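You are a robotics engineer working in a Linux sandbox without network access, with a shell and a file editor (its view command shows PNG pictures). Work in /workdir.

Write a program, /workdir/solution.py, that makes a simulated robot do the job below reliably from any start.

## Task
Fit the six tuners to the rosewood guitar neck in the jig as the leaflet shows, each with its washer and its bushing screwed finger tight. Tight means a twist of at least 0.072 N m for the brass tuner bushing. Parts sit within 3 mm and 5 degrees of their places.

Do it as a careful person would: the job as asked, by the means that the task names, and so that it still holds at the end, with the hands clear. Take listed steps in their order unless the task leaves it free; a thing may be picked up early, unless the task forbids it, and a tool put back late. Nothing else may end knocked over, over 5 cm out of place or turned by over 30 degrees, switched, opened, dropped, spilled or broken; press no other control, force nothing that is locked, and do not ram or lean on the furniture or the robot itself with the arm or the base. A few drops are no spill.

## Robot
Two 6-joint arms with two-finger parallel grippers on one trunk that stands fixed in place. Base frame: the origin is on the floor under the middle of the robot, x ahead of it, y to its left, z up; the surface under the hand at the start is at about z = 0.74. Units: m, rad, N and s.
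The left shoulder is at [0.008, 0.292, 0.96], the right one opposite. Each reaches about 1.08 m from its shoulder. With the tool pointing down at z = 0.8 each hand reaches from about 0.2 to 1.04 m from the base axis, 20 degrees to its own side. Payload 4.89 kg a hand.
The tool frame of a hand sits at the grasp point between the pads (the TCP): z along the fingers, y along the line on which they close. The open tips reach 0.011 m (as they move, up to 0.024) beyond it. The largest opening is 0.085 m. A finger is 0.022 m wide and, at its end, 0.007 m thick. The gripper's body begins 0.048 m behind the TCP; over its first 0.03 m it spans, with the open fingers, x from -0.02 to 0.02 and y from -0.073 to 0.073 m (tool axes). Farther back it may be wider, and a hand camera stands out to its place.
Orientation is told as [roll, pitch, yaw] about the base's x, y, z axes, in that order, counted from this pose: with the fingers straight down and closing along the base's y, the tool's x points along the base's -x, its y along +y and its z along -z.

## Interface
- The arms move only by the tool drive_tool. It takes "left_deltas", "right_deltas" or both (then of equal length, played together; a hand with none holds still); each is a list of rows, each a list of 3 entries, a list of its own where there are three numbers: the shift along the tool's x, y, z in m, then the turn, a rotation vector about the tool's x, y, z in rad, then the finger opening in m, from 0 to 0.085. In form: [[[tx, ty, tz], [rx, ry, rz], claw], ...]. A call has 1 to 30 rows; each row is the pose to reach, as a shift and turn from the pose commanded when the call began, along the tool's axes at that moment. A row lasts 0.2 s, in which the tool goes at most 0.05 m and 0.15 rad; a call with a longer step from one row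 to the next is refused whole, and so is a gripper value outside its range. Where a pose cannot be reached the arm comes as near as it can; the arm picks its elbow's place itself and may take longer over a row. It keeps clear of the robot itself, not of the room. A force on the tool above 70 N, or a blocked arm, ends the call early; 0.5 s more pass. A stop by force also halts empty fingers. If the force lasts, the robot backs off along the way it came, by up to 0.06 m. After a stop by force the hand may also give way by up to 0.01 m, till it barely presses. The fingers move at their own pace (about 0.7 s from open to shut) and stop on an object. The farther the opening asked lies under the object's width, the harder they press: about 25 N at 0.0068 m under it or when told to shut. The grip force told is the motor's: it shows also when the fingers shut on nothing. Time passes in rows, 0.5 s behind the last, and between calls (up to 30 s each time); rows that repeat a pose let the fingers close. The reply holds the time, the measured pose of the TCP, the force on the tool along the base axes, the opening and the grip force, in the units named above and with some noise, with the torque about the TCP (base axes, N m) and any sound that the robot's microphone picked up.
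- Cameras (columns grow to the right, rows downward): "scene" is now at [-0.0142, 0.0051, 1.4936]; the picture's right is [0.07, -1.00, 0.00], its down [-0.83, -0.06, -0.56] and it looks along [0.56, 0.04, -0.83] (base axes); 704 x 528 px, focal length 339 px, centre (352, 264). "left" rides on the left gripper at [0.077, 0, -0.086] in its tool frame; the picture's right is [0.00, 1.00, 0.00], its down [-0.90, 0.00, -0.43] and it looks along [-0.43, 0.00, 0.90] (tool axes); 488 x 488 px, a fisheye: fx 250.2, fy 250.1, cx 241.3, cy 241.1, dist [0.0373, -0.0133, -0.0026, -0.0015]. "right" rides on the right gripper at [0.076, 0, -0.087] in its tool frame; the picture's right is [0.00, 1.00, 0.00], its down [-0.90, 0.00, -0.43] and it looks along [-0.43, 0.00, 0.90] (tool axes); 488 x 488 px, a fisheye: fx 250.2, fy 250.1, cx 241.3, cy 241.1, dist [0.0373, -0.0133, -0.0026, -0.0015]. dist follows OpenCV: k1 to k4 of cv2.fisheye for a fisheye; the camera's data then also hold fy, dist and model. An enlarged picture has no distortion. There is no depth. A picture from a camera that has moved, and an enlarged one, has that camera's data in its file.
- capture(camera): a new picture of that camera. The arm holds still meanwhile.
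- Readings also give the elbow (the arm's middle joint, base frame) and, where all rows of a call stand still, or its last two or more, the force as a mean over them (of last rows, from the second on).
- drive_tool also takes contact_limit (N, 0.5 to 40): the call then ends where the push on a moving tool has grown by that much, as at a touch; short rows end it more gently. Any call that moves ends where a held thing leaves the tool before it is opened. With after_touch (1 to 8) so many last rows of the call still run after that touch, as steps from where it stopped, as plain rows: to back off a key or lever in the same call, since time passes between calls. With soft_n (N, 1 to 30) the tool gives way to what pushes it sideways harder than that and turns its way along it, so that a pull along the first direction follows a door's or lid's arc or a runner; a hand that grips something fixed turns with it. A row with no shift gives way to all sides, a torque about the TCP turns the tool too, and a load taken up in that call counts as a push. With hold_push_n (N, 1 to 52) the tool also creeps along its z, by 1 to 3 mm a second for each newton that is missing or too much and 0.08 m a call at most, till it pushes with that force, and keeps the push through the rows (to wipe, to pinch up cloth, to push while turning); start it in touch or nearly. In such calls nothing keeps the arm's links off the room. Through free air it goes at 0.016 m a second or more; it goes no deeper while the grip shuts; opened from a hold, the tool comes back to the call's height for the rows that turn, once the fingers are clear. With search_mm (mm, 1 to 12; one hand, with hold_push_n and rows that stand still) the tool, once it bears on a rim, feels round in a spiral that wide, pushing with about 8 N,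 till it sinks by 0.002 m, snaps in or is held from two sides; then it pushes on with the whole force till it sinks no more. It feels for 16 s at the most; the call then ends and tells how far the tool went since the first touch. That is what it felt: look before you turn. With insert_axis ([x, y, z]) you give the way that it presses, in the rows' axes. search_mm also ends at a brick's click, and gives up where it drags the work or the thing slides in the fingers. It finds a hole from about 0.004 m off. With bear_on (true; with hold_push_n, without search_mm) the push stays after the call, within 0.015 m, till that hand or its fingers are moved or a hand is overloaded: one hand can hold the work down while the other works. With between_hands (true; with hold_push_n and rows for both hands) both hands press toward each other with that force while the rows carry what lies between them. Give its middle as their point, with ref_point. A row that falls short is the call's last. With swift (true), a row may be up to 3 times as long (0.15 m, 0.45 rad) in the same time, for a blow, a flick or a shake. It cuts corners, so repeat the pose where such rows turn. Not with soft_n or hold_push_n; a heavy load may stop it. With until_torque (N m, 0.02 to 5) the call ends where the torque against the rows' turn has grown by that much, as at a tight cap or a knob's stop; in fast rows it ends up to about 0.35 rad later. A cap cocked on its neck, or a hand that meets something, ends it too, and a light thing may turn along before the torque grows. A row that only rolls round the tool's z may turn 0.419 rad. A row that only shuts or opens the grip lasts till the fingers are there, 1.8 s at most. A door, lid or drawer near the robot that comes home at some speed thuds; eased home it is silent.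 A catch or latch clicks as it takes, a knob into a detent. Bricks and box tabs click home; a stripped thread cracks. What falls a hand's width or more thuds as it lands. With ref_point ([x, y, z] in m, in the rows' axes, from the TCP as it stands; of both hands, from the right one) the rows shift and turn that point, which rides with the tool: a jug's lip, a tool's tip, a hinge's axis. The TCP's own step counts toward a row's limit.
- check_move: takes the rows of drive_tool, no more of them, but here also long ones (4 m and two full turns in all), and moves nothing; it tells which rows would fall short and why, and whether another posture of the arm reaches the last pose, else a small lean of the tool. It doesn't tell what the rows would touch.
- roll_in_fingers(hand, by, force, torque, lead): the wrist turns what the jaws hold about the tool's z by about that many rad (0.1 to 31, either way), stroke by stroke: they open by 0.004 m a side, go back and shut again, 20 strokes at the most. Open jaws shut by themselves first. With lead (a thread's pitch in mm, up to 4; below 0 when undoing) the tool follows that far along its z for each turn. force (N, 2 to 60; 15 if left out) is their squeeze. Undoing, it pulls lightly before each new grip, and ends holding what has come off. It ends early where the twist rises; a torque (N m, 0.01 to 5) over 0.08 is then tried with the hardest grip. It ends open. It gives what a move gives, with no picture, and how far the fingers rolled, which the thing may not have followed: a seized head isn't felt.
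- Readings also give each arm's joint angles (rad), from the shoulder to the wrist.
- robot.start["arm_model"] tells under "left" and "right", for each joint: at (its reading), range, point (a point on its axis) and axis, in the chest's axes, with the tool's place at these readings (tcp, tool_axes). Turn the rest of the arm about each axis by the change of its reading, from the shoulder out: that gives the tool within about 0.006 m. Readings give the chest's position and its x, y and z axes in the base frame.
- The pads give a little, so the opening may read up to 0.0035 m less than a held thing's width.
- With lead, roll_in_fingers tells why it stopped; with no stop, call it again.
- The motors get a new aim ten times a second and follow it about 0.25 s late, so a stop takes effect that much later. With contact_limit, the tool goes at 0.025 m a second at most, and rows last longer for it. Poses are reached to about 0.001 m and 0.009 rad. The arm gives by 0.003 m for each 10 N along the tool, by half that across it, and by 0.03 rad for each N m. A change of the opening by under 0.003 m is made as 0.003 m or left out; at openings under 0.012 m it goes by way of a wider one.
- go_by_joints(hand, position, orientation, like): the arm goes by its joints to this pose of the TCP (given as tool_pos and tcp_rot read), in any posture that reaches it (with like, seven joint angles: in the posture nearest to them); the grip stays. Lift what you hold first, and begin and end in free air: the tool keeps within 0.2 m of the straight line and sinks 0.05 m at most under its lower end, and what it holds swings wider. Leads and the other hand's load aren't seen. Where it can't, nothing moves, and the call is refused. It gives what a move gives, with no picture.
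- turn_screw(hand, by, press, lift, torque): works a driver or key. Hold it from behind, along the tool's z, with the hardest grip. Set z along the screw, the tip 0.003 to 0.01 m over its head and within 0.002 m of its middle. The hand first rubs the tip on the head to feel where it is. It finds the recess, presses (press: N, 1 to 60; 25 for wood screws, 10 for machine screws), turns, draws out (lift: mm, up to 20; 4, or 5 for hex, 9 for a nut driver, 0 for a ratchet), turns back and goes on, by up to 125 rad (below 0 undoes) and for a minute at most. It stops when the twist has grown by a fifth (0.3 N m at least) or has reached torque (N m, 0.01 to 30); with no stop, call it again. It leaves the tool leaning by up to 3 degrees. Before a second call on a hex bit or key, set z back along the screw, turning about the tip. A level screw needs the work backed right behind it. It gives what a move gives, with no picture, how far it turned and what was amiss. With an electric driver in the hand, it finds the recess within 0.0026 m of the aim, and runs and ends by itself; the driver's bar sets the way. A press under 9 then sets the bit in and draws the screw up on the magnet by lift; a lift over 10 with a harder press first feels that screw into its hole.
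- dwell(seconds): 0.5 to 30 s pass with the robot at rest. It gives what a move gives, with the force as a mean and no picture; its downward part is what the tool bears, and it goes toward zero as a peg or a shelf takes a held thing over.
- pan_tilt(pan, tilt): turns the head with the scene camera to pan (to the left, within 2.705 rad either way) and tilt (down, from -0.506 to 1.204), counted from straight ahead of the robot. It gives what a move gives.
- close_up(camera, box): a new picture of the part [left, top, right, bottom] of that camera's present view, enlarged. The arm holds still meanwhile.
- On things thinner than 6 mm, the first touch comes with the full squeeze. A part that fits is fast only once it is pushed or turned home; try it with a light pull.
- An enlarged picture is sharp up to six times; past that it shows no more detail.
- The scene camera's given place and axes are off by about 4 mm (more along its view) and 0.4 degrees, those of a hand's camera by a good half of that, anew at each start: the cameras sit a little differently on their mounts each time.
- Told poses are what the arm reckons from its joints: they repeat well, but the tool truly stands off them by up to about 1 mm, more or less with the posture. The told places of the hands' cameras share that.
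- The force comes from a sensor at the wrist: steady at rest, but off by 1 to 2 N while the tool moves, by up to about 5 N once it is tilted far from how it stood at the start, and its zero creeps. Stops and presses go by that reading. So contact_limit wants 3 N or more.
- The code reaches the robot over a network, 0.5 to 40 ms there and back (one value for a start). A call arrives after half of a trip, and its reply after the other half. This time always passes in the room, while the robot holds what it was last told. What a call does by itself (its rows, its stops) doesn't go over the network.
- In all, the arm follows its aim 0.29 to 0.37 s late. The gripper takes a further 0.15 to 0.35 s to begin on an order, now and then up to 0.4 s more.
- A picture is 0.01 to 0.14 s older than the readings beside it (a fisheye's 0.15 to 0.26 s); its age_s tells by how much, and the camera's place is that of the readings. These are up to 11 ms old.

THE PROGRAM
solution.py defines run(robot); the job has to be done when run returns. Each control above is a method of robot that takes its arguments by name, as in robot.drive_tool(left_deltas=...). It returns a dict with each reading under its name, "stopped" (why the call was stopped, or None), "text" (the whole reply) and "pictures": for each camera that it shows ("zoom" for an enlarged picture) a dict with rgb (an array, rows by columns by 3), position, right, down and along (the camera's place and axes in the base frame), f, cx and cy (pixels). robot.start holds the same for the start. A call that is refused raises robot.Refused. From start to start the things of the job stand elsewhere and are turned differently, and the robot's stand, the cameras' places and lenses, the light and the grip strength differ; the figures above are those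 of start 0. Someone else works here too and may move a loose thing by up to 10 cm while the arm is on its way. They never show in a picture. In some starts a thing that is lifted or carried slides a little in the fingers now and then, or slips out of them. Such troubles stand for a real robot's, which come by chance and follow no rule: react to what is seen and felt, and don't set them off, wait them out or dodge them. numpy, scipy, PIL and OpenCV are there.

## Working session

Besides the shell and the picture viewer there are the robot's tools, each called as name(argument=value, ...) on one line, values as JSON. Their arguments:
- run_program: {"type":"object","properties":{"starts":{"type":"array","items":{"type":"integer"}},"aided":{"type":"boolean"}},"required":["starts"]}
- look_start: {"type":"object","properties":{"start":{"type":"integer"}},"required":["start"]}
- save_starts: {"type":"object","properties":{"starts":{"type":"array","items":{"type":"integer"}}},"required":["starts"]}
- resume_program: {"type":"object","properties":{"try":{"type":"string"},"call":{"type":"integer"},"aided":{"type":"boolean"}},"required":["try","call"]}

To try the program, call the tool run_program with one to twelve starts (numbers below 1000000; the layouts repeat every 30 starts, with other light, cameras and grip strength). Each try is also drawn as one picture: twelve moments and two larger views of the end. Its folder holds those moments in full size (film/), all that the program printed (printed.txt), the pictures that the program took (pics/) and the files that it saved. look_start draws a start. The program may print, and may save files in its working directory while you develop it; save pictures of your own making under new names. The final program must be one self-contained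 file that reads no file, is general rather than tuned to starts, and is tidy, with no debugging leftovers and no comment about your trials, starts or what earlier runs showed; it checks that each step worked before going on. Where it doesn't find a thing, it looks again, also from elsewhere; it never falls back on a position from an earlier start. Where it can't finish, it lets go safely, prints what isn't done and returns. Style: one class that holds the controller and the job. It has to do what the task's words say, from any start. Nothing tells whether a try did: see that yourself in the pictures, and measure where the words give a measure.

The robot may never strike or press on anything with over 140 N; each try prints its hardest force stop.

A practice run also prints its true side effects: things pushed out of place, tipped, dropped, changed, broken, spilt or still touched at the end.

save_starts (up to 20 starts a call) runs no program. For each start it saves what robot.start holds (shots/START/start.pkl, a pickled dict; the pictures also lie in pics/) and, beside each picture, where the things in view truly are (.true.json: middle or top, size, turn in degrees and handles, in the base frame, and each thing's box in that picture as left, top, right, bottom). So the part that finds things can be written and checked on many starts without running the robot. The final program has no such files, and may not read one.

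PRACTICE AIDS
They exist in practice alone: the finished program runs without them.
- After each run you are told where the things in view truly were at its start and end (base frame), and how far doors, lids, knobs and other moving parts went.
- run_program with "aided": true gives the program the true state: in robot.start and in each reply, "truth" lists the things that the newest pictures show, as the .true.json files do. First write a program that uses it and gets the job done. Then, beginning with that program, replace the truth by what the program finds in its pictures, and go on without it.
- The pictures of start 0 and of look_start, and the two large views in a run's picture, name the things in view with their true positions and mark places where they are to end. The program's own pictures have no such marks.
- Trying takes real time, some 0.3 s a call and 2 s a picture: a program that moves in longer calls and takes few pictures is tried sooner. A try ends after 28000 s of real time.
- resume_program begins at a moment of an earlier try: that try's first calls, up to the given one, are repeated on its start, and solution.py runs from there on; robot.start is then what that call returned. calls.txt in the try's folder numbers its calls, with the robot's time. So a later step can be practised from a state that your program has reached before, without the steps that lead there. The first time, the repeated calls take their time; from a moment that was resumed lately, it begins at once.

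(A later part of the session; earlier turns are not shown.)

```bash
cd /workdir; cat src/30_parts.py src/50_control.py src/55_setup.py
```

```text
def find_shapes(view, kinds, centre, half):
    """Things of the kinds that stand near centre, at its height, by template matching; best first."""
    lift, step = kinds[0].height * UP, kinds[0].grain
    slant = (centre - view.position) / (centre - view.position)[2]
    size = int((1.2 * max(np.linalg.norm(np.vstack(k.solid), axis=1).max() for k in kinds) + 2 * MM) / step)
    image = kinds[0].tint(view) * (1 - silhouette(view, view.hand))
    plan, grid = plan_view(view, image, centre + lift, np.add(half, size * step), step)
    grid = grid[size:-size, size:-size]
    trials = [(kind, yaw) for kind in kinds for yaw in kind.yaws]
    score, choice = np.full(grid.shape[:2], -1.0), np.zeros(grid.shape[:2], int)
    for k, (kind, yaw) in enumerate(trials):
        shape = np.zeros((2 * size + 1, 2 * size + 1), np.uint8)
        for part in placed(kind.solid, -lift, turn(yaw)):
            corners = (part - part[:, 2:] * slant)[:, 1::-1] / step + size
            cv2.fillConvexPoly(shape, cv2.convexHull(np.round(corners * 16).astype(np.int32)), 1, cv2.LINE_8, 4)
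        rim = cv2.dilate(shape, np.ones((3, 3), np.uint8), iterations=max(int(2 * MM / step), 2, size // 8))
        pattern = np.where(shape, 1 / shape.sum(), -1.0 * rim / (rim.sum() - shape.sum()))
        result = cv2.matchTemplate(plan, pattern.astype(np.float32), cv2.TM_CCORR)
        choice[result > score] = k
        score = np.maximum(score, result)
    things = []
    while score.max() > kinds[0].least:
        best = np.unravel_index(score.argmax(), score.shape)
        kind, yaw = trials[choice[best]]
        things.append(make_thing(kind, grid[best] - lift, turn(yaw), score[best]))
        score[np.linalg.norm(grid - grid[best], axis=-1) < kind.spacing] = -1
    return things


def refine(thing, views, spread, reaches, frame=np.eye(3)):
    """The thing fitted to its outlines in the views. spread is how far it may be shifted (mm) and turned
    (degrees) along the frame's axes; its score becomes the least share of outline found in a view.
    The arm's errors differ with its posture, so the last view counts and the others may lie a little aside."""
    kind = thing.kind
    groups = [(parts, sign) for parts, sign in ((kind.edged, 1), (kind.holes, -1)) if parts]

    def moved(x, view):
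        aside = np.r_[x[6:], 0] * (view is not views[-1])
        return thing.position + frame @ x[:3] + aside, rotation(frame @ x[3:6]) @ thing.axes

    def scene(x):
        return [(view, placed(parts, *moved(x, view)), placed(kind.plain, *moved(x, view)) + view.hand)
                for view in views for parts, _ in groups]

    images = [sign * tint for tint in map(kind.tint, views) for _, sign in groups]
    spread = np.r_[np.maximum(spread, 1e-3) * np.repeat([MM, DEG], 3), VIEW_ERROR, VIEW_ERROR]
    x, shares = fit_outlines(images, scene, np.zeros(8), spread, np.array(reaches) * MM)
    return make_thing(kind, *moved(x, views[-1]), np.reshape(shares, (len(views), -1)).mean(1).min())


def crossing(first, second):
    """Where a thing is that two views, each paired with its match, have found in an assumed plane."""
    lift = first[1].kind.height * UP
    across, sums = np.eye(3) * 1e-3, first[1].position * 1e-3
    for view, thing in (first, second):
        ray = thing.position + lift - view.position
        flat = np.eye(3) - np.outer(ray, ray) / (ray @ ray)
        across, sums = across + flat, sums + flat @ thing.position
    return np.linalg.solve(across, sums)


def make_thing(kind, position, axes, score=0.0):
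    return SimpleNamespace(kind=kind, position=position, axes=axes, score=score)


def is_among(thing, kinds):
    return any(thing.kind is kind for kind in kinds)


def point_of(thing, point):
    return thing.position + thing.axes @ point


# ---------------------------------------------------------------- the parts

def finger_pads(opening):
    face = slab(22 * MM, 37.5 * MM, 3.7 * MM, [0], (0, tip_reach(opening) - 18.75 * MM))[:, [0, 2, 1]]
    return [np.vstack([face + [0, side * (opening / 2 + back), 0] for back in (0, 6.5 * MM)]) for side in (-1, 1)]


def finger_links(opening):
    tip = tip_reach(opening) * UP
    backs = [block((-13, 13), (5 * side, 20 * side), (-30, 3)) * MM + [0, side * opening / 2, 0] for side in (-1, 1)]
    return [part + tip for part in backs + [block((-13, 13), (-60, 60), (-45, -36)) * MM]]


def make_kind(name, tint, edged=(), holes=(), plain=(), solid=None, rest=0.0, least=0.5, **search):
    """What a sort of thing looks like. In the image that tint makes, its edged parts are bright, its
    holes are dark and its plain parts only hide. Its solid parts make the template, which is sought
    at the given yaws and grain in the plane at its height; two such things lie spacing apart, and
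    rest above the mat when they are loose."""
    return SimpleNamespace(name=name, tint=tint, edged=list(edged), holes=list(holes), plain=list(plain),
                           solid=solid or [*edged, *plain], rest=rest, least=least, **search)


def tuner_kind(name, side):
    """A tuner with its origin under the middle of its body and its key toward -x."""
    body = slab(20.8 * MM, 19.9 * MM, 0.8 * MM, [10.1 * MM])
    key = slab(14 * MM, 18 * MM, 5 * MM, [5.9 * MM, 10.7 * MM], (-25.3 * MM, -4 * MM * side))
    shaft = slab(10 * MM, 4 * MM, 0.5 * MM, [7 * MM, 9 * MM], (-14.5 * MM, -4 * MM * side))
    foot = np.array([1.5 * MM, 2 * MM * side, 0])
    post = np.vstack([ring(3 * MM, 10 * MM), ring(3 * MM, 38 * MM)]) + foot
    return make_kind(name, greyness, [body, key], plain=[shaft, post], foot=foot,
                     height=10 * MM, spacing=26 * MM, grain=MM, yaws=np.arange(0, 360, 8) * DEG)


BASS = tuner_kind("bass tuner", 1)
TREBLE = tuner_kind("treble tuner", -1)
TUNERS = [BASS, TREBLE]

PLATE_HEIGHT = 28.4 * MM
POCKET_DEPTH = 4 * MM
POCKETS = [np.array([25.5 * row, 44.0 * place, 0]) * MM for row in (-1, 1) for place in (-1, 0, 1)]
PLATE = make_kind(
    "jig", paintedness, holes=[slab(21.8 * MM, 20.9 * MM, 0.7 * MM, [0], pocket[:2]) for pocket in POCKETS],
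    height=0, least=0.35, spacing=0.1, grain=2 * MM, yaws=np.arange(-30, 31, 2) * DEG,
    solid=[block(x, (-68, 68), [0]) * MM for x in ((-40, -36.5), (-14.5, 14.5), (36.5, 40))]
    + [block((-40, 40), y, [0]) * MM for y in ((-68, -54.5), (-33.5, -10.5), (10.5, 33.5), (54.5, 68))])

HOLES = [np.array([24.0 * row, 44.0 * place, 0]) * MM for row in (-1, 1) for place in (-1, 0, 1)]
NECK = make_kind("neck", darkness, [ring(5 * MM, 0) + hole for hole in HOLES], rest=40 * MM,
                 height=0, spacing=0.1, grain=MM, yaws=np.arange(-30, 31, 2) * DEG)
NECK_SEAT = np.array([0, 2, 20.6]) * MM
NECK_GRIPS = {LEFT: (-105 * MM, 43.5 * MM), RIGHT: (-435 * MM, 52.5 * MM)}
NECK_TILES = [(0.13, 0), (0.13, 0.18), (0.13, -0.18), (-0.1, 0)]

POST_HEIGHT = 14 * MM
POST = np.vstack([ring(3 * MM, -3 * MM), ring(3 * MM, POST_HEIGHT)])
SEAT = make_kind("hole", woodiness, holes=[ring(5 * MM, 0)], plain=[POST])

WASHER_TOP = 1.6 * MM
WASHER = make_kind(
    "washer", silveriness, [ring(7.68 * MM, WASHER_TOP)], [ring(4.53 * MM, WASHER_TOP)], rest=8 * MM,
    solid=[np.vstack([np.roll(ring(r * MM, WASHER_TOP), k, 0)[:2] for r in (4.5, 7.7)]) for k in range(24)],
    height=WASHER_TOP, spacing=10 * MM, grain=0.5 * MM, yaws=[0.0])
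FRONT_TILES = [(-0.12, -0.29), (-0.12, -0.07), (-0.12, -0.51), (-0.1, 0.15),
               (0.12, 0.15), (0.12, -0.07), (0.12, -0.29), (-0.09, 0.36)]

HEAD_HEIGHT = 5 * MM
THREAD_LENGTH = 9 * MM
THREAD_PITCH_MM = 0.75
TIGHT = 0.072
BETWEEN_FINGERS = np.array([-33, 0, 24]) * MM
BUSHING = [np.vstack([ring(6.93 * MM, z, 6) for z in (0, HEAD_HEIGHT)]) @ turn(30 * DEG),
           np.vstack([ring(4 * MM, z) for z in (-THREAD_LENGTH, 0)])]


def bushing_kind(name, tipped, yaws):
    """A bushing at rest, with its origin on the ground under its head. Its axis, from the thread to
    the head, is tipped from upright toward +x by so many degrees."""
    axes = turn(0, tipped * DEG)
    middle = axes @ UP * HEAD_HEIGHT / 2
    shoulder = -middle * [1, 1, 0] - np.vstack(placed(BUSHING, 0, axes))[:, 2].min() * UP
    return make_kind(name, brassiness, placed(BUSHING, shoulder, axes), head=shoulder + middle, frame=axes,
                     height=6 * MM, spacing=13 * MM, least=0.3, grain=0.5 * MM, yaws=np.arange(*yaws) * DEG)


FLAT = bushing_kind("bushing", 90, (0, 360, 10))
TILTED = bushing_kind("tilted bushing", 77.5, (0, 360, 10))
UPRIGHT = bushing_kind("upright bushing", 0, (0, 60, 10))
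UPENDED = bushing_kind("upended bushing", 180, (0, 60, 10))
LYING, STANDING = [FLAT, TILTED], [UPRIGHT, UPENDED]
BUSHINGS = LYING + STANDING
HEAD = make_kind("bushing's head", brassiness, [BUSHING[0] - HEAD_HEIGHT / 2 * UP])

TUNER_TILES = [(-0.09, 0.15), (0.09, 0.17), (-0.09, 0.36), (0.11, 0.36), (-0.12, -0.07)]


def make_grasp(point, turned, pitch, opening, width, hover=30 * MM, at=TIP, slack=2.5 * MM):
    """How a thing is taken: a point of it and where that is to lie at the tool, the tool's yaw against
    the thing's, its pitch, the opening before and after, the height from which it comes down, and by
    how much the fingers may stop short."""
    return SimpleNamespace(point=np.array(point, float), turned=turned, pitch=pitch, opening=opening, width=width,
                           hover=hover, at=at, slack=slack)


def pad_corner(pitch, height):
    """The point between the pads that lies in the lower corner of leaning fingers, so high above it."""
    inset = height / (np.cos(pitch) + abs(np.sin(pitch)))
    return TIP + [np.sign(pitch) * (inset - 11 * MM), 0, -inset]


def hand_points(opening):
    """Points in the fingers' ends, and points on the links and the gripper's body behind them."""
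    def pairs(across, outward, back):
        points = block(across, outward, -np.array(back)) * MM + [0, opening / 2, 0] + TIP
        return np.vstack([points, points * [1, -1, 1]])

    return [pairs(np.linspace(-11, 11, 12), (-2, 0, 2, 4.5, 7), (0, 5, 10, 15)),
            np.vstack([pairs((-13, 0, 13), (9, 19), (24, 34)), pairs((-19, 0, 19), (16, 39), (44, 58))])]


class TunerFitter:
    """Drives the two arms and their cameras, and fits the tuners to the neck with them."""

    def __init__(self, robot):
        self.robot = robot
        self.now = robot.start
        self.base, self.lens, self.mount, self.aim, self.claw = {}, {}, {}, {}, {}
        for hand in (LEFT, RIGHT):
            self.base[hand] = np.add(self.now["chest position"], self.now["arm_model"][hand]["point"][0])
            self.aim[hand] = pose = self.pose(hand)
            self.claw[hand] = WIDE
            self.lens[hand] = lens = self.now["pictures"][hand]
            axes = tool_axes(pose)
            self.mount[hand] = np.r_[(lens["position"] - pose[:3]) @ axes,
                                     Rotation.from_matrix(axes.T @ camera_axes(lens)).as_rotvec()]
        self.gains = {}
        self.floor = TABLE + MAT_THICKNESS
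        self.jig = None
        self.seats = []
        self.seen = []
        self.fitted = []
        self.taken_at = {}
        self.staging = None
        self.setbacks = 0
        self.dice = np.random.default_rng(0)
        self.done = []

    # ------------------------------------------------------------ moving

    def call(self, name, **arguments):
        reply = getattr(self.robot, name)(**arguments)
        if "left_tool_pos" in reply:
            self.now = reply
        return reply

    def pose(self, hand):
        """The measured pose, with the yaw counted on through half turns as the wrist stands."""
        roll, pitch, yaw = self.now[hand + "_tcp_rot"]
        joints = self.now[hand + "_joint angles"]
        wound = (joints[6] - joints[0]) * (1 if hand == LEFT else -1)
        return np.array([*self.now[hand + "_tool_pos"], wound + wrap(yaw - wound), pitch, roll])

    def width(self, hand):
        return self.now[hand + "_width"]

    def distance(self, hand, spot):
        return np.linalg.norm((spot - self.base[hand])[:2])

    def outward(self, hand, spot):
        x, y, _ = spot - self.base[hand]
        return np.arctan2(y, x)

    def wrist_yaw(self, hand, spot, yaw, period=2 * np.pi):
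        """Of the yaws a period apart, the one nearest to the middle of the wrist's range over the spot."""
        skew = np.arcsin(min(WRIST_OFFSET / self.distance(hand, spot), 0.7))
        middle = self.outward(hand, spot) + (skew if hand == LEFT else -skew)
        return middle + np.clip((yaw - middle + period / 2) % period - period / 2, -WRIST_RANGE, WRIST_RANGE)

    def rows(self, hand, poses):
        start, axes = self.aim[hand][:3], tool_axes(self.aim[hand])
        rows, last = [], np.zeros(3)
        for pose in poses:
            short = Rotation.from_matrix(axes.T @ tool_axes(pose)).as_rotvec()
            long = short * (1 - 2 * np.pi / max(np.linalg.norm(short), 1e-9))
            last = long if np.linalg.norm(long - last) < np.linalg.norm(short - last) - 1 else short
            rows.append([((pose[:3] - start) @ axes).tolist(), last.tolist(), self.claw[hand]])
        return rows

    def drive(self, goals, step=0.04, hold=0, **options):
        """Take the hands to their goal poses along straight lines; False if something stopped them."""
        starts = {hand: self.aim[hand] for hand in goals}
        ways = {hand: goals[hand] - starts[hand] for hand in goals}
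        count = int(max(max(np.linalg.norm(way[:3]) / step, abs(way[3:]).sum() / 0.14) for way in ways.values())) + 1
        shares = np.r_[np.arange(1, count + 1) / count, np.ones(hold)]
        for first in range(0, len(shares), 20):
            paths = {hand: starts[hand] + np.outer(shares[first:first + 20], ways[hand]) for hand in goals}
            deltas = {hand + "_deltas": self.rows(hand, path) for hand, path in paths.items()}
            reply = self.call("drive_tool", **deltas, **options)
            stopped = reply["stopped"]
            for hand, path in paths.items():
                start, way, pose = starts[hand], ways[hand], self.pose(hand)
                got = (pose - start)[:3] @ way[:3] / max(way[:3] @ way[:3], 1e-9)
                self.aim[hand] = start + np.clip(got, 0, 1) * way if stopped else path[-1]
                miss = abs(pose - self.aim[hand])
                if miss[:3].max() > 8 * MM or miss[3:].max() > 0.05 or "now the measured one" in reply["text"]:
                    self.aim[hand], stopped = pose, True
            if stopped:
                return False
        return True

    def move(self, hand, pose, **options):
        if not self.drive({hand: pose}, **options):
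            raise RuntimeError(f"the {hand} arm was stopped on its way")

    def lift(self, hand, height, **options):
        self.move(hand, raised(self.aim[hand], height), **options)

    def hub(self, hand, pose):
        """An upright pose at an easy distance from the arm's base, on the way out to a pose."""
        way = (pose[:3] - self.base[hand])[:2]
        way *= np.clip(np.linalg.norm(way), 0.42, 0.75) / np.linalg.norm(way)
        return np.array([*(self.base[hand][:2] + way), pose[2], pose[3], 0, 0])

    def ways(self, hand, pose):
        """Corners of the straight way to a pose, over all that stands on the mat, and of a roundabout one."""
        here = self.aim[hand]
        if np.linalg.norm((pose - here)[:2]) < 0.01 and abs(pose - here)[3:].max() < 0.1:
            return [[pose]]
        start, end = (raised(corner, max(self.floor + CLEAR - corner[2], 0)) for corner in (here, pose))
        return [[start, end, pose], [start, self.hub(hand, start), self.hub(hand, end), end, pose]]

    def route(self, hand, pose, *onward):
        """The first way to a pose that the arm can take and then go on through more poses, or None."""
        for corners in self.ways(hand, pose):
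            path, last = [], self.aim[hand]
            for corner in [*corners, *onward]:
                count = int(max(np.linalg.norm((corner - last)[:3]) / 0.15, abs(corner - last)[3:].max() / 0.5)) + 1
                path += [last + (corner - last) * (k + 1) / count for k in range(count)]
                last = corner
            if "fall short" not in self.call("check_move", **{hand + "_deltas": self.rows(hand, path)})["text"]:
                return corners
        return None

    def travel(self, hand, pose, claw=None):
        *corners, goal = self.route(hand, pose) or self.ways(hand, pose)[0]
        for corner in corners:
            if min(abs(corner - self.aim[hand]).max(), abs(corner - goal).max()) > 5 * MM:
                self.move(hand, corner)
            self.claw[hand] = claw or self.claw[hand]
        self.claw[hand] = claw or self.claw[hand]
        self.move(hand, goal, hold=3)
        self.aim[hand] = (self.aim[hand] + self.pose(hand)) / 2

    def settle(self, hand, point, target):
        """Bring a point of the tool's frame onto the target. The arm moves in steps of a millimetre,
        so a slight lean makes up what is left of the way."""
        upright = tool_axes(self.aim[hand])
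        lever = upright @ point
        leaned = np.zeros(3)
        for _ in range(7):
            pose = self.pose(hand)
            miss = target - pose[:3] - tool_axes(pose) @ point
            if np.linalg.norm(miss[:2]) < 0.3 * MM and abs(miss[2]) < 0.8 * MM:
                return
            steps = np.round((miss + leaned) / MM) * MM
            leaned = (miss + leaned - steps) * [1, 1, 0]
            lean = np.cross(UP, leaned) / min(lever[2], -0.02)
            self.move(hand, make_pose(self.aim[hand][:3] + steps, rotation(lean) @ upright, pose[3]), hold=2)

    def feel_down(self, hand, depth, limit=3.0, step=1.5 * MM):
        """Go down until the hand, or what it holds, touches; False if nothing did."""
        return not self.drive({hand: raised(self.aim[hand], -depth)}, step=step, contact_limit=limit)

    def set_claw(self, openings):
        self.claw.update(openings)
        self.taken_at = {hand: pose for hand, pose in self.taken_at.items() if self.claw[hand] == 0}
        for hold in (0, 2):
            self.drive({hand: self.aim[hand] for hand in openings}, hold=hold)

    def park(self, hand, spot):
        """Put a hand up at its own side, well away from a spot."""
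        rests = [np.array([x, 0.44 if hand == LEFT else -0.44, 1.08, 0, 0, 0]) for x in (0.38, 0.7)]
        rests.sort(key=lambda rest: np.linalg.norm(rest - self.aim[hand]))
        rest = max(rests, key=lambda rest: min(np.linalg.norm((rest[:3] - spot)[:2]), 0.42))
        if np.linalg.norm(self.aim[hand] - rest) > 0.02:
            self.travel(hand, rest)

    def make_room(self, hand, spot):
        self.park(RIGHT if hand == LEFT else LEFT, spot)

    # ------------------------------------------------------------ looking

    def look(self, hand, spot, radius):
        """An enlarged picture of the hand's camera that shows the spot and this much round it."""
        pose, lens, mount = self.pose(hand), self.lens[hand], self.mount[hand]
        axes = tool_axes(pose)
        rays = ((ring(radius, 0, 8) + spot - pose[:3]) @ axes - mount[:3]) @ rotation(mount[3:])
        pixels = fisheye_pixels(lens, rays)
        size = lens["rgb"].shape[0]
        half = np.clip(np.ptp(pixels, axis=0).max() / 2, size / 12, size / 3)
        middle = np.clip((pixels.min(0) + pixels.max(0)) / 2, half, size - half)
        reply = self.call("close_up", camera=hand, box=np.r_[middle - half, middle + half].tolist())
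        view = make_view(reply["pictures"]["zoom"])
        gains = white_balance(view)
        self.gains[hand] = self.gains.get(hand, 1.0) if gains is None else gains
        view.rgb = np.minimum(view.rgb * self.gains[hand], 255).astype(np.uint8)
        view.tool, view.opening = (pose[:3], axes), self.width(hand)
        view.hand = placed(finger_pads(view.opening) + finger_links(view.opening), *view.tool)
        return mounted(view, mount)

    def viewpoint(self, hand, spot, distance, yaw=None):
        """A pose from which the camera looks down on the spot, past the fingers. Very near the arm's
        base and very far from it the hand leans, so that it gets there."""
        lean = np.interp(self.distance(hand, spot), [0.16, 0.33, 0.72, 1.0], [25, 0, 0, -30]) * DEG
        yaw = self.outward(hand, spot) if yaw is None else yaw
        aside = 8 * DEG
        sight = self.mount[hand][:3] + distance * np.array([-np.sin(aside), 0, np.cos(aside)])
        return pose_for(sight, spot, yaw, aside + lean * np.cos(yaw - self.outward(hand, spot)))

    def look_down(self, spot, distance, radius):
        """A picture from above, by the left hand unless the spot lies far over on the other side."""
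        far = self.distance(LEFT, spot) > max(min(self.distance(RIGHT, spot) + 0.36, 0.84), self.distance(RIGHT, spot))
        for hand in (RIGHT, LEFT) if far else (LEFT, RIGHT):
            self.make_room(hand, spot)
            pose = self.viewpoint(hand, spot, distance)
            if self.route(hand, pose):
                self.travel(hand, pose)
                return self.look(hand, spot, radius)
        raise LookupError("no camera gets over the spot")

    def look_round(self, spot, height, opening, radius):
        """Slanted views of a spot from two sides, taken with the left fingertips so high over it."""
        self.make_room(LEFT, spot)
        middle, views = self.wrist_yaw(LEFT, spot, 0.0), []
        for yaw in sorted([middle - 50 * DEG, middle + 50 * DEG], key=lambda yaw: abs(yaw - self.aim[LEFT][3])):
            self.travel(LEFT, pose_for(TIP, spot + height * UP, yaw), opening)
            views.append(self.look(LEFT, spot, radius))
        return views

    # ------------------------------------------------------------ getting ready

    def find_jig(self):
        """Find the jig's red plate with the head's camera, then with the left hand's."""
        middle = np.array([0.6, 0.0, self.floor + PLATE_HEIGHT])
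        for pan, tilt in ((0, 1.0), (0.4, 0.9), (-0.4, 0.9), (0, 0.7)):
            for hand in (LEFT, RIGHT):
                self.park(hand, middle + [0.4, 0, 0])
            self.call("pan_tilt", pan=pan, tilt=tilt)
            view = make_view(self.call("capture", camera="scene")["pictures"]["scene"])
            for guess in find_shapes(view, [PLATE], middle, (0.4, 0.6))[:2]:
                near = self.look_down(guess.position, 0.28, 0.12)
                found = find_shapes(near, [PLATE], guess.position, 0.11)
                if found and found[0].score > 0.5:
                    self.jig = refine(found[0], [near], (5, 5, 3, 0, 0, 2), (4, 3, 2, 1))
                    return
        raise RuntimeError("the jig is nowhere to be seen")

    def on_mat(self, x, y):
        """The point of the mat at this offset from the jig's plate."""
        return point_of(self.jig, [x, y, 0]) * [1, 1, 0] + self.floor * UP

    def calibrate_left(self):
        """Fit the left camera's place on its hand, and the jig's place, to views from several sides.
        A light touch on the plate tells its height."""
        self.make_room(LEFT, self.jig.position)
        views = []
        for turned, before, height in ((-90, 65, 70), (-90, 0, 70), (90, 65, 70), (90, 0, 70), (0, 65, 60), (0, 0, 50)):
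            point = np.array([before, 0, height]) * MM
            self.travel(LEFT, pose_for(point, self.jig.position, yaw_of(self.jig.axes) + turned * DEG), WIDE)
            views.append(self.look(LEFT, self.jig.position, 0.065))
        self.set_claw({LEFT: 12 * MM})
        if not self.feel_down(LEFT, 0.045, step=MM):
            raise RuntimeError("the jig's plate is not where it was seen")
        level = self.pose(LEFT)[2] - TIP[2]
        self.lift(LEFT, 0.03)

        def scene(x):
            return [(mounted(view, x[:6]), placed(PLATE.holes, [*x[6:8], level], turn(x[8])), view.hand) for view in views]

        guess = [*self.mount[LEFT], *self.jig.position[:2], yaw_of(self.jig.axes)]
        x, shares = fit_outlines([-paintedness(view) for view in views], scene, guess,
                                 MOUNT_SPREAD + [6 * MM, 6 * MM, DEG], MOUNT_REACHES)
        if np.median(shares) < 0.6:
            raise RuntimeError("the left camera's views of the jig do not agree")
        self.mount[LEFT] = x[:6]
        self.jig = make_thing(PLATE, np.array([*x[6:8], level]), turn(x[8]))
        self.floor = level - PLATE_HEIGHT
        self.note("jig", self.jig.position * 1000, x[8])  #dev

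    def calibrate_right(self):
        """Fit the right camera's place on its hand to views of the fingers over the mat."""
        spot = self.on_mat(-0.12, -0.3) + 0.08 * UP
        self.make_room(RIGHT, spot)
        self.travel(RIGHT, pose_for(TIP, spot, self.outward(RIGHT, spot), 20 * DEG))
        views = []
        for opening in (45 * MM, 14 * MM):
            self.set_claw({RIGHT: opening})
            views.append(self.look(RIGHT, spot + 5 * MM * UP, opening / 2 + 14 * MM))

        def scene(x):
            return [(mounted(view, x[:6]), placed(finger_pads(view.opening + x[6]), *view.tool), view.hand[2:])
                    for view in views]

        x, shares = fit_outlines([greyness(view) for view in views], scene, [*self.mount[RIGHT], 0],
                                 MOUNT_SPREAD + [0.3 * MM], MOUNT_REACHES)
        if np.mean(shares) < 0.5:
            raise RuntimeError("the right camera does not show the fingers clearly")
        self.mount[RIGHT] = x[:6]
```

```bash
cd /workdir; cat src/60_handling.py src/65_tuners.py
```

```text
    # ------------------------------------------------------------ finding, taking and putting

    def top_of_jig(self):
        return point_of(self.jig, NECK_SEAT) if self.seats else self.jig.position

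    def survey(self, family, spot):
        """Look at what lies round a spot, at its height, and remember the loose things of a family."""
        found = filter(self.is_loose, find_shapes(self.look_down(spot, 0.33, 0.15), family, spot, 0.135))
        on_top = spot[2] > self.floor + 20 * MM
        self.seen = [*found, *(thing for thing in self.seen
                               if on_top or not is_among(thing, family) or abs(thing.position - spot).max() > 0.135)]
        self.note("seen", [(t.kind.name, t.position.round(3).tolist(), round(float(t.score), 2)) for t in self.seen])  #dev

    def recall(self, kinds):
        while any(is_among(thing, kinds) for thing in self.seen):
            yield self.seen.pop([is_among(thing, kinds) for thing in self.seen].index(True))

    def candidates(self, kinds, family, tiles):
        """What may be a loose thing of the kinds: after a setback first what has fallen on the jig, then
        what was seen before, what a look at each tile of the mat shows, and last the rest of the family."""
        if self.setbacks:
            self.survey(family, self.top_of_jig())
        yield from self.recall(kinds)
        for tile in np.roll(tiles, -(self.setbacks // 2), axis=0):
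            self.survey(family, self.on_mat(*tile) + kinds[0].rest * UP)
            yield from self.recall(kinds)
        yield from self.recall(family)

    def is_loose(self, thing):
        """False for what is fitted already, and for what was sought at a height that its place does not have."""
        x, y, z = (thing.position - self.jig.position) @ self.jig.axes
        over_jig = abs(x) < (0.045 if self.seats else 0.06) and y < 0.075
        return (thing.kind is NECK or (z > -10 * MM) == over_jig) and not any(
            thing.kind.tint is part.kind.tint and np.linalg.norm((thing.position - part.position)[:2]) < 9 * MM
            for part in self.fitted)

    def match(self, view, kind, spot, half):
        return min(find_shapes(view, [kind], spot, half), default=None,
                   key=lambda thing: np.linalg.norm(thing.position - spot) - 0.03 * thing.score)

    def find(self, kinds, family, tiles, radius):
        """A loose thing of the kinds as seen from close above, and that view."""
        for guess in self.candidates(kinds, family, tiles):
            view = self.look_down(guess.position, 0.2, radius)
            matches = filter(None, (self.match(view, kind, guess.position, 0.03) for kind in family))
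            fits = [refine(thing, [view], (2, 2, 0, 0, 0, 8), (2, 1.5, 1, 0.5)) for thing in matches]
            self.note("close", [(t.kind.name, round(float(t.score), 2)) for t in fits])  #dev
            best = max(filter(self.is_loose, fits), key=lambda fit: fit.score, default=None)
            if best and is_among(best, kinds) and best.score > best.kind.least:
                return best, view
        raise LookupError(f"no loose {kinds[0].name} is to be seen")

    def pinpoint(self, hand, thing, above, kinds):
        """Which of the kinds a thing is, and its place, from a slanted view and the one from above."""
        view = self.look(hand, thing.position + thing.kind.height * UP, 0.035)
        levels = np.r_[self.floor + np.array([-MAT_THICKNESS, 0, thing.kind.rest]), self.top_of_jig()[2]]
        fits = []
        for again in filter(None, (self.match(view, kind, thing.position, 0.02) for kind in kinds)):
            guess = make_thing(again.kind, crossing((above, thing), (view, again)), thing.axes)
            fits.append(refine(guess, [above, view], (2, 2, 3, 0, 0, 5), (2, 1.5, 1, 0.5, 0.4)))
        self.note("fits", [(t.kind.name, round((t.position[2] - self.floor) * 1000, 1), round(float(t.score), 2)) for t in fits])  #dev
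        best = max(fits, key=lambda fit: fit.score + 0.2 * any(abs(levels - fit.position[2]) < 2 * MM), default=None)
        if best is None or best.score < 0.3:
            raise LookupError(f"the {thing.kind.name} has moved")
        level = levels[abs(levels - best.position[2]).argmin()]
        if abs(best.position[2] - level) < 3 * MM:
            ray = best.position + best.kind.height * UP - view.position
            best.position += ray * (level - best.position[2]) / ray[2]
            best = refine(best, [view], (1, 1, 0, 0, 0, 2), (1, 0.5))
        return best

    def in_jig(self, points):
        """Which points lie in the room that the jig, the neck and the tuners take up."""
        x, y, z = ((points - self.jig.position) @ self.jig.axes).T
        top = self.top_of_jig()[2] - self.jig.position[2] - 4 * MM
        keys = (abs(x) < 62 * MM) & (abs(y) < 60 * MM) & (abs(z - 4 * MM) < 9 * MM)
        taken = (z < top) & (y < 0.09) & (abs(x) < 44 * MM) | keys & bool(self.seats)
        for part in self.fitted:
            taken |= (np.linalg.norm((points - part.position)[:, :2], axis=1) < 8 * MM) & (z < 36 * MM)
        return taken

    def clutter(self, thing, view):
        """A plan of how far each point round a small thing is from what stands higher than its ground."""
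        own = silhouette(view, placed(thing.kind.solid, thing.position, thing.axes)).astype(np.float32)
        tints = np.dstack([greenness(view), np.maximum(brassiness(view), silveriness(view)), own])
        plan, grid = plan_view(view, tints, thing.position + 4 * MM * UP, 0.04, 0.5 * MM)
        green, metal, own = np.moveaxis(plan, -1, 0)
        others = 1 - cv2.dilate(own, np.ones((9, 9), np.uint8))
        if thing.position[2] > self.floor + 20 * MM:
            raised_ground = 0
        elif np.average(green, weights=cv2.dilate(own, np.ones((15, 15), np.uint8)) * others) < 0.5:
            raised_ground = green
        else:
            raised_ground = cv2.morphologyEx(1 - green, cv2.MORPH_TOPHAT, np.ones((36, 36), np.uint8))
        taken = (np.maximum(raised_ground, metal) * others > 0.5).astype(np.uint8)
        taken = cv2.morphologyEx(taken, cv2.MORPH_OPEN, np.ones((4, 4), np.uint8))
        away, within = (cv2.distanceTransform(mask, cv2.DIST_L2, 5) for mask in (1 - taken, taken))
        return (np.minimum(away, 20) - within) * 0.5 * MM, grid

    def grasp_pose(self, hand, thing, grasp):
        spot = point_of(thing, grasp.point)
        return pose_for(grasp.at, spot, self.wrist_yaw(hand, spot, yaw_of(thing.axes) + grasp.turned), grasp.pitch)

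    def hindrance(self, hand, thing, grasp, clutter):
        """How much the arm's reach, the jig and the thing's neighbours speak against a grasp."""
        pose = self.grasp_pose(hand, thing, grasp)
        if not 0.27 < self.distance(hand, pose[:3] - 0.21 * tool_axes(pose)[:, 2]) < 0.92:
            return np.inf
        fingers, links = placed(hand_points(grasp.opening), pose[:3], tool_axes(pose))
        cost = 20 * self.in_jig(np.vstack([fingers, links])).sum() ** 0.25
        if clutter:
            distances, grid = clutter
            low = fingers[fingers[:, 2] < thing.position[2] + 13 * MM]
            gaps = map_coordinates(distances, (low - grid[0, 0])[:, :2].T / (0.5 * MM), order=1, mode="nearest")
            cost += 1.5 * max(2.5 - gaps.min() / MM, 0) + 30 * np.mean(gaps < 0)
        return cost

    def choose(self, thing, options, clutter=None):
        """The hand, the left if it can, and the best grasp of those that options gives with their costs."""
        for hand in (LEFT, RIGHT):
            self.make_room(hand, thing.position)
            rated = [(cost + self.hindrance(hand, thing, grasp, clutter) + 2 * self.setbacks * self.dice.random(), grasp)
                     for cost, grasp in options]
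            rated = sorted((pair for pair in rated if np.isfinite(pair[0])), key=lambda pair: pair[0])
            self.note("grasps", hand, [(round(c, 1), round(g.turned / DEG), round(g.pitch / DEG), round(g.at[0] * 1000)) for c, g in rated[:4]])  #dev
            for _, grasp in rated[:12]:
                pose = self.grasp_pose(hand, thing, grasp)
                if self.route(hand, raised(pose, grasp.hover), raised(pose, -0.012)):
                    return hand, grasp
        raise LookupError(f"the {thing.kind.name} is out of reach")

    def hover(self, hand, thing, grasp):
        self.make_room(hand, thing.position)
        self.travel(hand, raised(self.grasp_pose(hand, thing, grasp), grasp.hover), grasp.opening)

    def take(self, hand, thing, grasp):
        """Come down on a thing, grip it and lift it; returns its pose in the tool's frame,
        with the thing centred and squared by the fingers."""
        pose = self.grasp_pose(hand, thing, grasp)
        self.move(hand, raised(pose, grasp.hover))
        if self.feel_down(hand, grasp.hover, step=3 * MM):
            if self.pose(hand)[2] > pose[2] + grasp.slack:
                raise LookupError(f"something is in the way of the {thing.kind.name}")
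            if thing.kind is not WASHER:
                self.lift(hand, MM)
        held = self.to_tool(hand, make_thing(thing.kind, thing.position, turn(pose[3] - grasp.turned)))
        held.position[1] -= point_of(held, grasp.point)[1]
        self.set_claw({hand: 0.0})
        self.taken_at[hand] = self.aim[hand]
        self.check_grip(hand, grasp)
        self.lift(hand, grasp.hover, step=0.02, hold=2)
        self.check_grip(hand, grasp)
        return held

    def carry(self, hand, pose):
        """Take a small part along the front of the jig rather than over the neck, where it could get lost."""
        (x, y, _), (_, far, _) = (np.array([self.aim[hand], pose])[:, :3] - self.jig.position) @ self.jig.axes
        corner = np.r_[self.on_mat(-0.095, min(far, 0.09)) + CLEAR * UP, pose[3:]]
        if x < -0.04 and y < -0.07 < far and self.route(hand, corner):
            self.travel(hand, corner)
        self.travel(hand, pose)

    def check_grip(self, hand, grasp):
        if not grasp.width - 3.5 * MM < self.width(hand) < grasp.width + 2.5 * MM:
            raise LookupError("the fingers do not hold the part")

    def to_tool(self, hand, thing):
        pose = self.pose(hand)
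        axes = tool_axes(pose)
        return make_thing(thing.kind, (thing.position - pose[:3]) @ axes, axes.T @ thing.axes, thing.score)

    def from_tool(self, hand, held):
        pose = self.pose(hand)
        axes = tool_axes(pose)
        return make_thing(held.kind, pose[:3] + axes @ held.position, axes @ held.axes, held.score)

    def in_hand(self, hand, held, radius, spread=(1.5, 0.5, 0.3, 0.3, 1, 3)):
        """The pose of a held thing in the tool's frame, as the camera sees it now."""
        thing = self.from_tool(hand, held)
        view = self.look(hand, point_of(thing, np.vstack(held.kind.edged).mean(0)), radius)
        return self.to_tool(hand, refine(thing, [view], spread, (3, 2, 1, 0.5, 0.4), view.tool[1]))

    def carrying_pose(self, held, position, axes, near_yaw):
        """The tool pose that gives a held thing this position and these axes."""
        tool = axes @ held.axes.T
        return make_pose(position - tool @ held.position, tool, near_yaw)

    def thread_on(self, hand, point, top, depth, push):
        """Let the ring whose lower end is at a point of the tool's frame down over the top of a post.
        Where it meets the top, try beside it."""
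        for miss in [np.zeros(3), *ring(0.8 * MM, 0, 5), *ring(1.6 * MM, 0, 8)]:
            self.settle(hand, point, top + miss + 2 * MM * UP)
            self.feel_down(hand, depth + 2 * MM, push)
            pose = self.pose(hand)
            sunk = top[2] - pose[2] - tool_axes(pose)[2] @ point
            self.note("sunk", sunk * 1000, miss * 1000)  #dev
            if sunk > 6 * MM:
                return
            self.lift(hand, sunk + 3 * MM)
        raise LookupError("the part does not go over the post")

    def release(self, hand, opening, height):
        self.set_claw({hand: opening})
        self.lift(hand, height, step=0.02)

    def put_down(self, hand, held, grasp, spot, yaw, pitch):
        """Set a held thing down on a spot with the tool at this yaw and pitch, and remember it there."""
        self.make_room(hand, spot)
        self.carry(hand, pose_for(grasp.at, spot + (grasp.point[2] + 12 * MM) * UP, yaw, pitch))
        self.feel_down(hand, 24 * MM, step=2 * MM)
        self.seen.insert(0, make_thing(held.kind, spot, np.eye(3)))
        self.release(hand, grasp.opening, grasp.hover)

    def free_spot(self, near, room):
        """The point of the mat nearest to a wish that has this much bare mat all round it."""
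        view = self.look_down(near, 0.33, 0.16)
        bare, grid = plan_view(view, greenness(view), near, 0.15, 2 * MM)
        clear = cv2.distanceTransform(np.pad(bare > 0.5, 1).astype(np.uint8), cv2.DIST_L2, 5)[1:-1, 1:-1] * 2 * MM
        cramped = np.maximum(0, 0.33 - np.linalg.norm((grid - self.base[LEFT])[..., :2], axis=-1))
        cost = np.linalg.norm(grid - near, axis=-1) + 30 * np.maximum(0, room - clear) + 10 * cramped
        return grid[np.unravel_index(cost.argmin(), cost.shape)]

    # ------------------------------------------------------------ the tuners

    def tuner_grasps(self, tuner):
        """By the body, to set it in; failing that by the post, to bring it to a better place."""
        by_body = make_grasp([0, 0, 5.5 * MM], 0.0 if tuner.kind is BASS else np.pi, 0, 26 * MM, 19.5 * MM, 40 * MM)
        by_post = [make_grasp(tuner.kind.foot + 22 * MM * UP, turned * DEG, pitch * DEG, 20 * MM, 6 * MM, 35 * MM)
                   for pitch in (0, 20, 32) for turned in range(0, 360, 30)]
        return [(4.0 * self.setbacks, by_body)] + [(7 + 2 * grasp.pitch, grasp) for grasp in by_post]

    def fit_tuner(self, place):
        kind, turned = (BASS, 0.0) if POCKETS[place][0] < 0 else (TREBLE, np.pi)
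        goal = make_thing(kind, point_of(self.jig, POCKETS[place] - POCKET_DEPTH * UP), self.jig.axes @ turn(turned))
        if not (self.setbacks and self.tuner_sits(goal)):
            tuner, above = self.find([kind], TUNERS, TUNER_TILES, 0.05)
            hand, grasp = self.choose(tuner, self.tuner_grasps(tuner))
            nearer = hand == RIGHT or grasp.width < 10 * MM
            spot = self.free_spot(self.on_mat(0, 0.13), 45 * MM) if nearer else None
            self.hover(hand, tuner, grasp)
            held = self.take(hand, self.pinpoint(hand, tuner, above, [kind]), grasp)
            if nearer:
                self.put_down(hand, held, grasp, spot, self.outward(hand, spot), grasp.pitch)
                return False
            self.set_tuner(held, grasp, goal)
            if not self.tuner_sits(goal):
                raise LookupError(f"the {kind.name} does not sit in its pocket")
        self.fitted.append(goal)

    def set_tuner(self, held, grasp, goal):
        over = goal.position + (POCKET_DEPTH + 2 * MM) * UP
        self.travel(LEFT, self.carrying_pose(held, over + 10 * MM * UP, goal.axes, 0.0))
        self.check_grip(LEFT, grasp)
        held = self.in_hand(LEFT, held, 0.03)
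        self.note("held", held.position * 1000, held.score)  #dev
        self.move(LEFT, self.carrying_pose(held, over, goal.axes, 0.0), hold=2)
        self.settle(LEFT, held.position, over)
        self.feel_down(LEFT, POCKET_DEPTH + 4 * MM)
        self.note("depth", (self.from_tool(LEFT, held).position - goal.position) * 1000)  #dev
        self.release(LEFT, grasp.opening, 45 * MM)

    def tuner_sits(self, goal):
        views = self.look_round(goal.position + 9 * MM * UP, 40 * MM, 40 * MM, 0.035)
        tuner = refine(goal, views, (2, 2, 2, 0, 0, 4), (4, 3, 2, 1, 0.5))
        self.note("seated", (tuner.position - goal.position) * 1000, wrap(yaw_of(tuner.axes) - yaw_of(goal.axes)) / DEG, tuner.score)  #dev
        return abs(tuner.position - goal.position).max() < 1.8 * MM and tuner.score > 0.4
```

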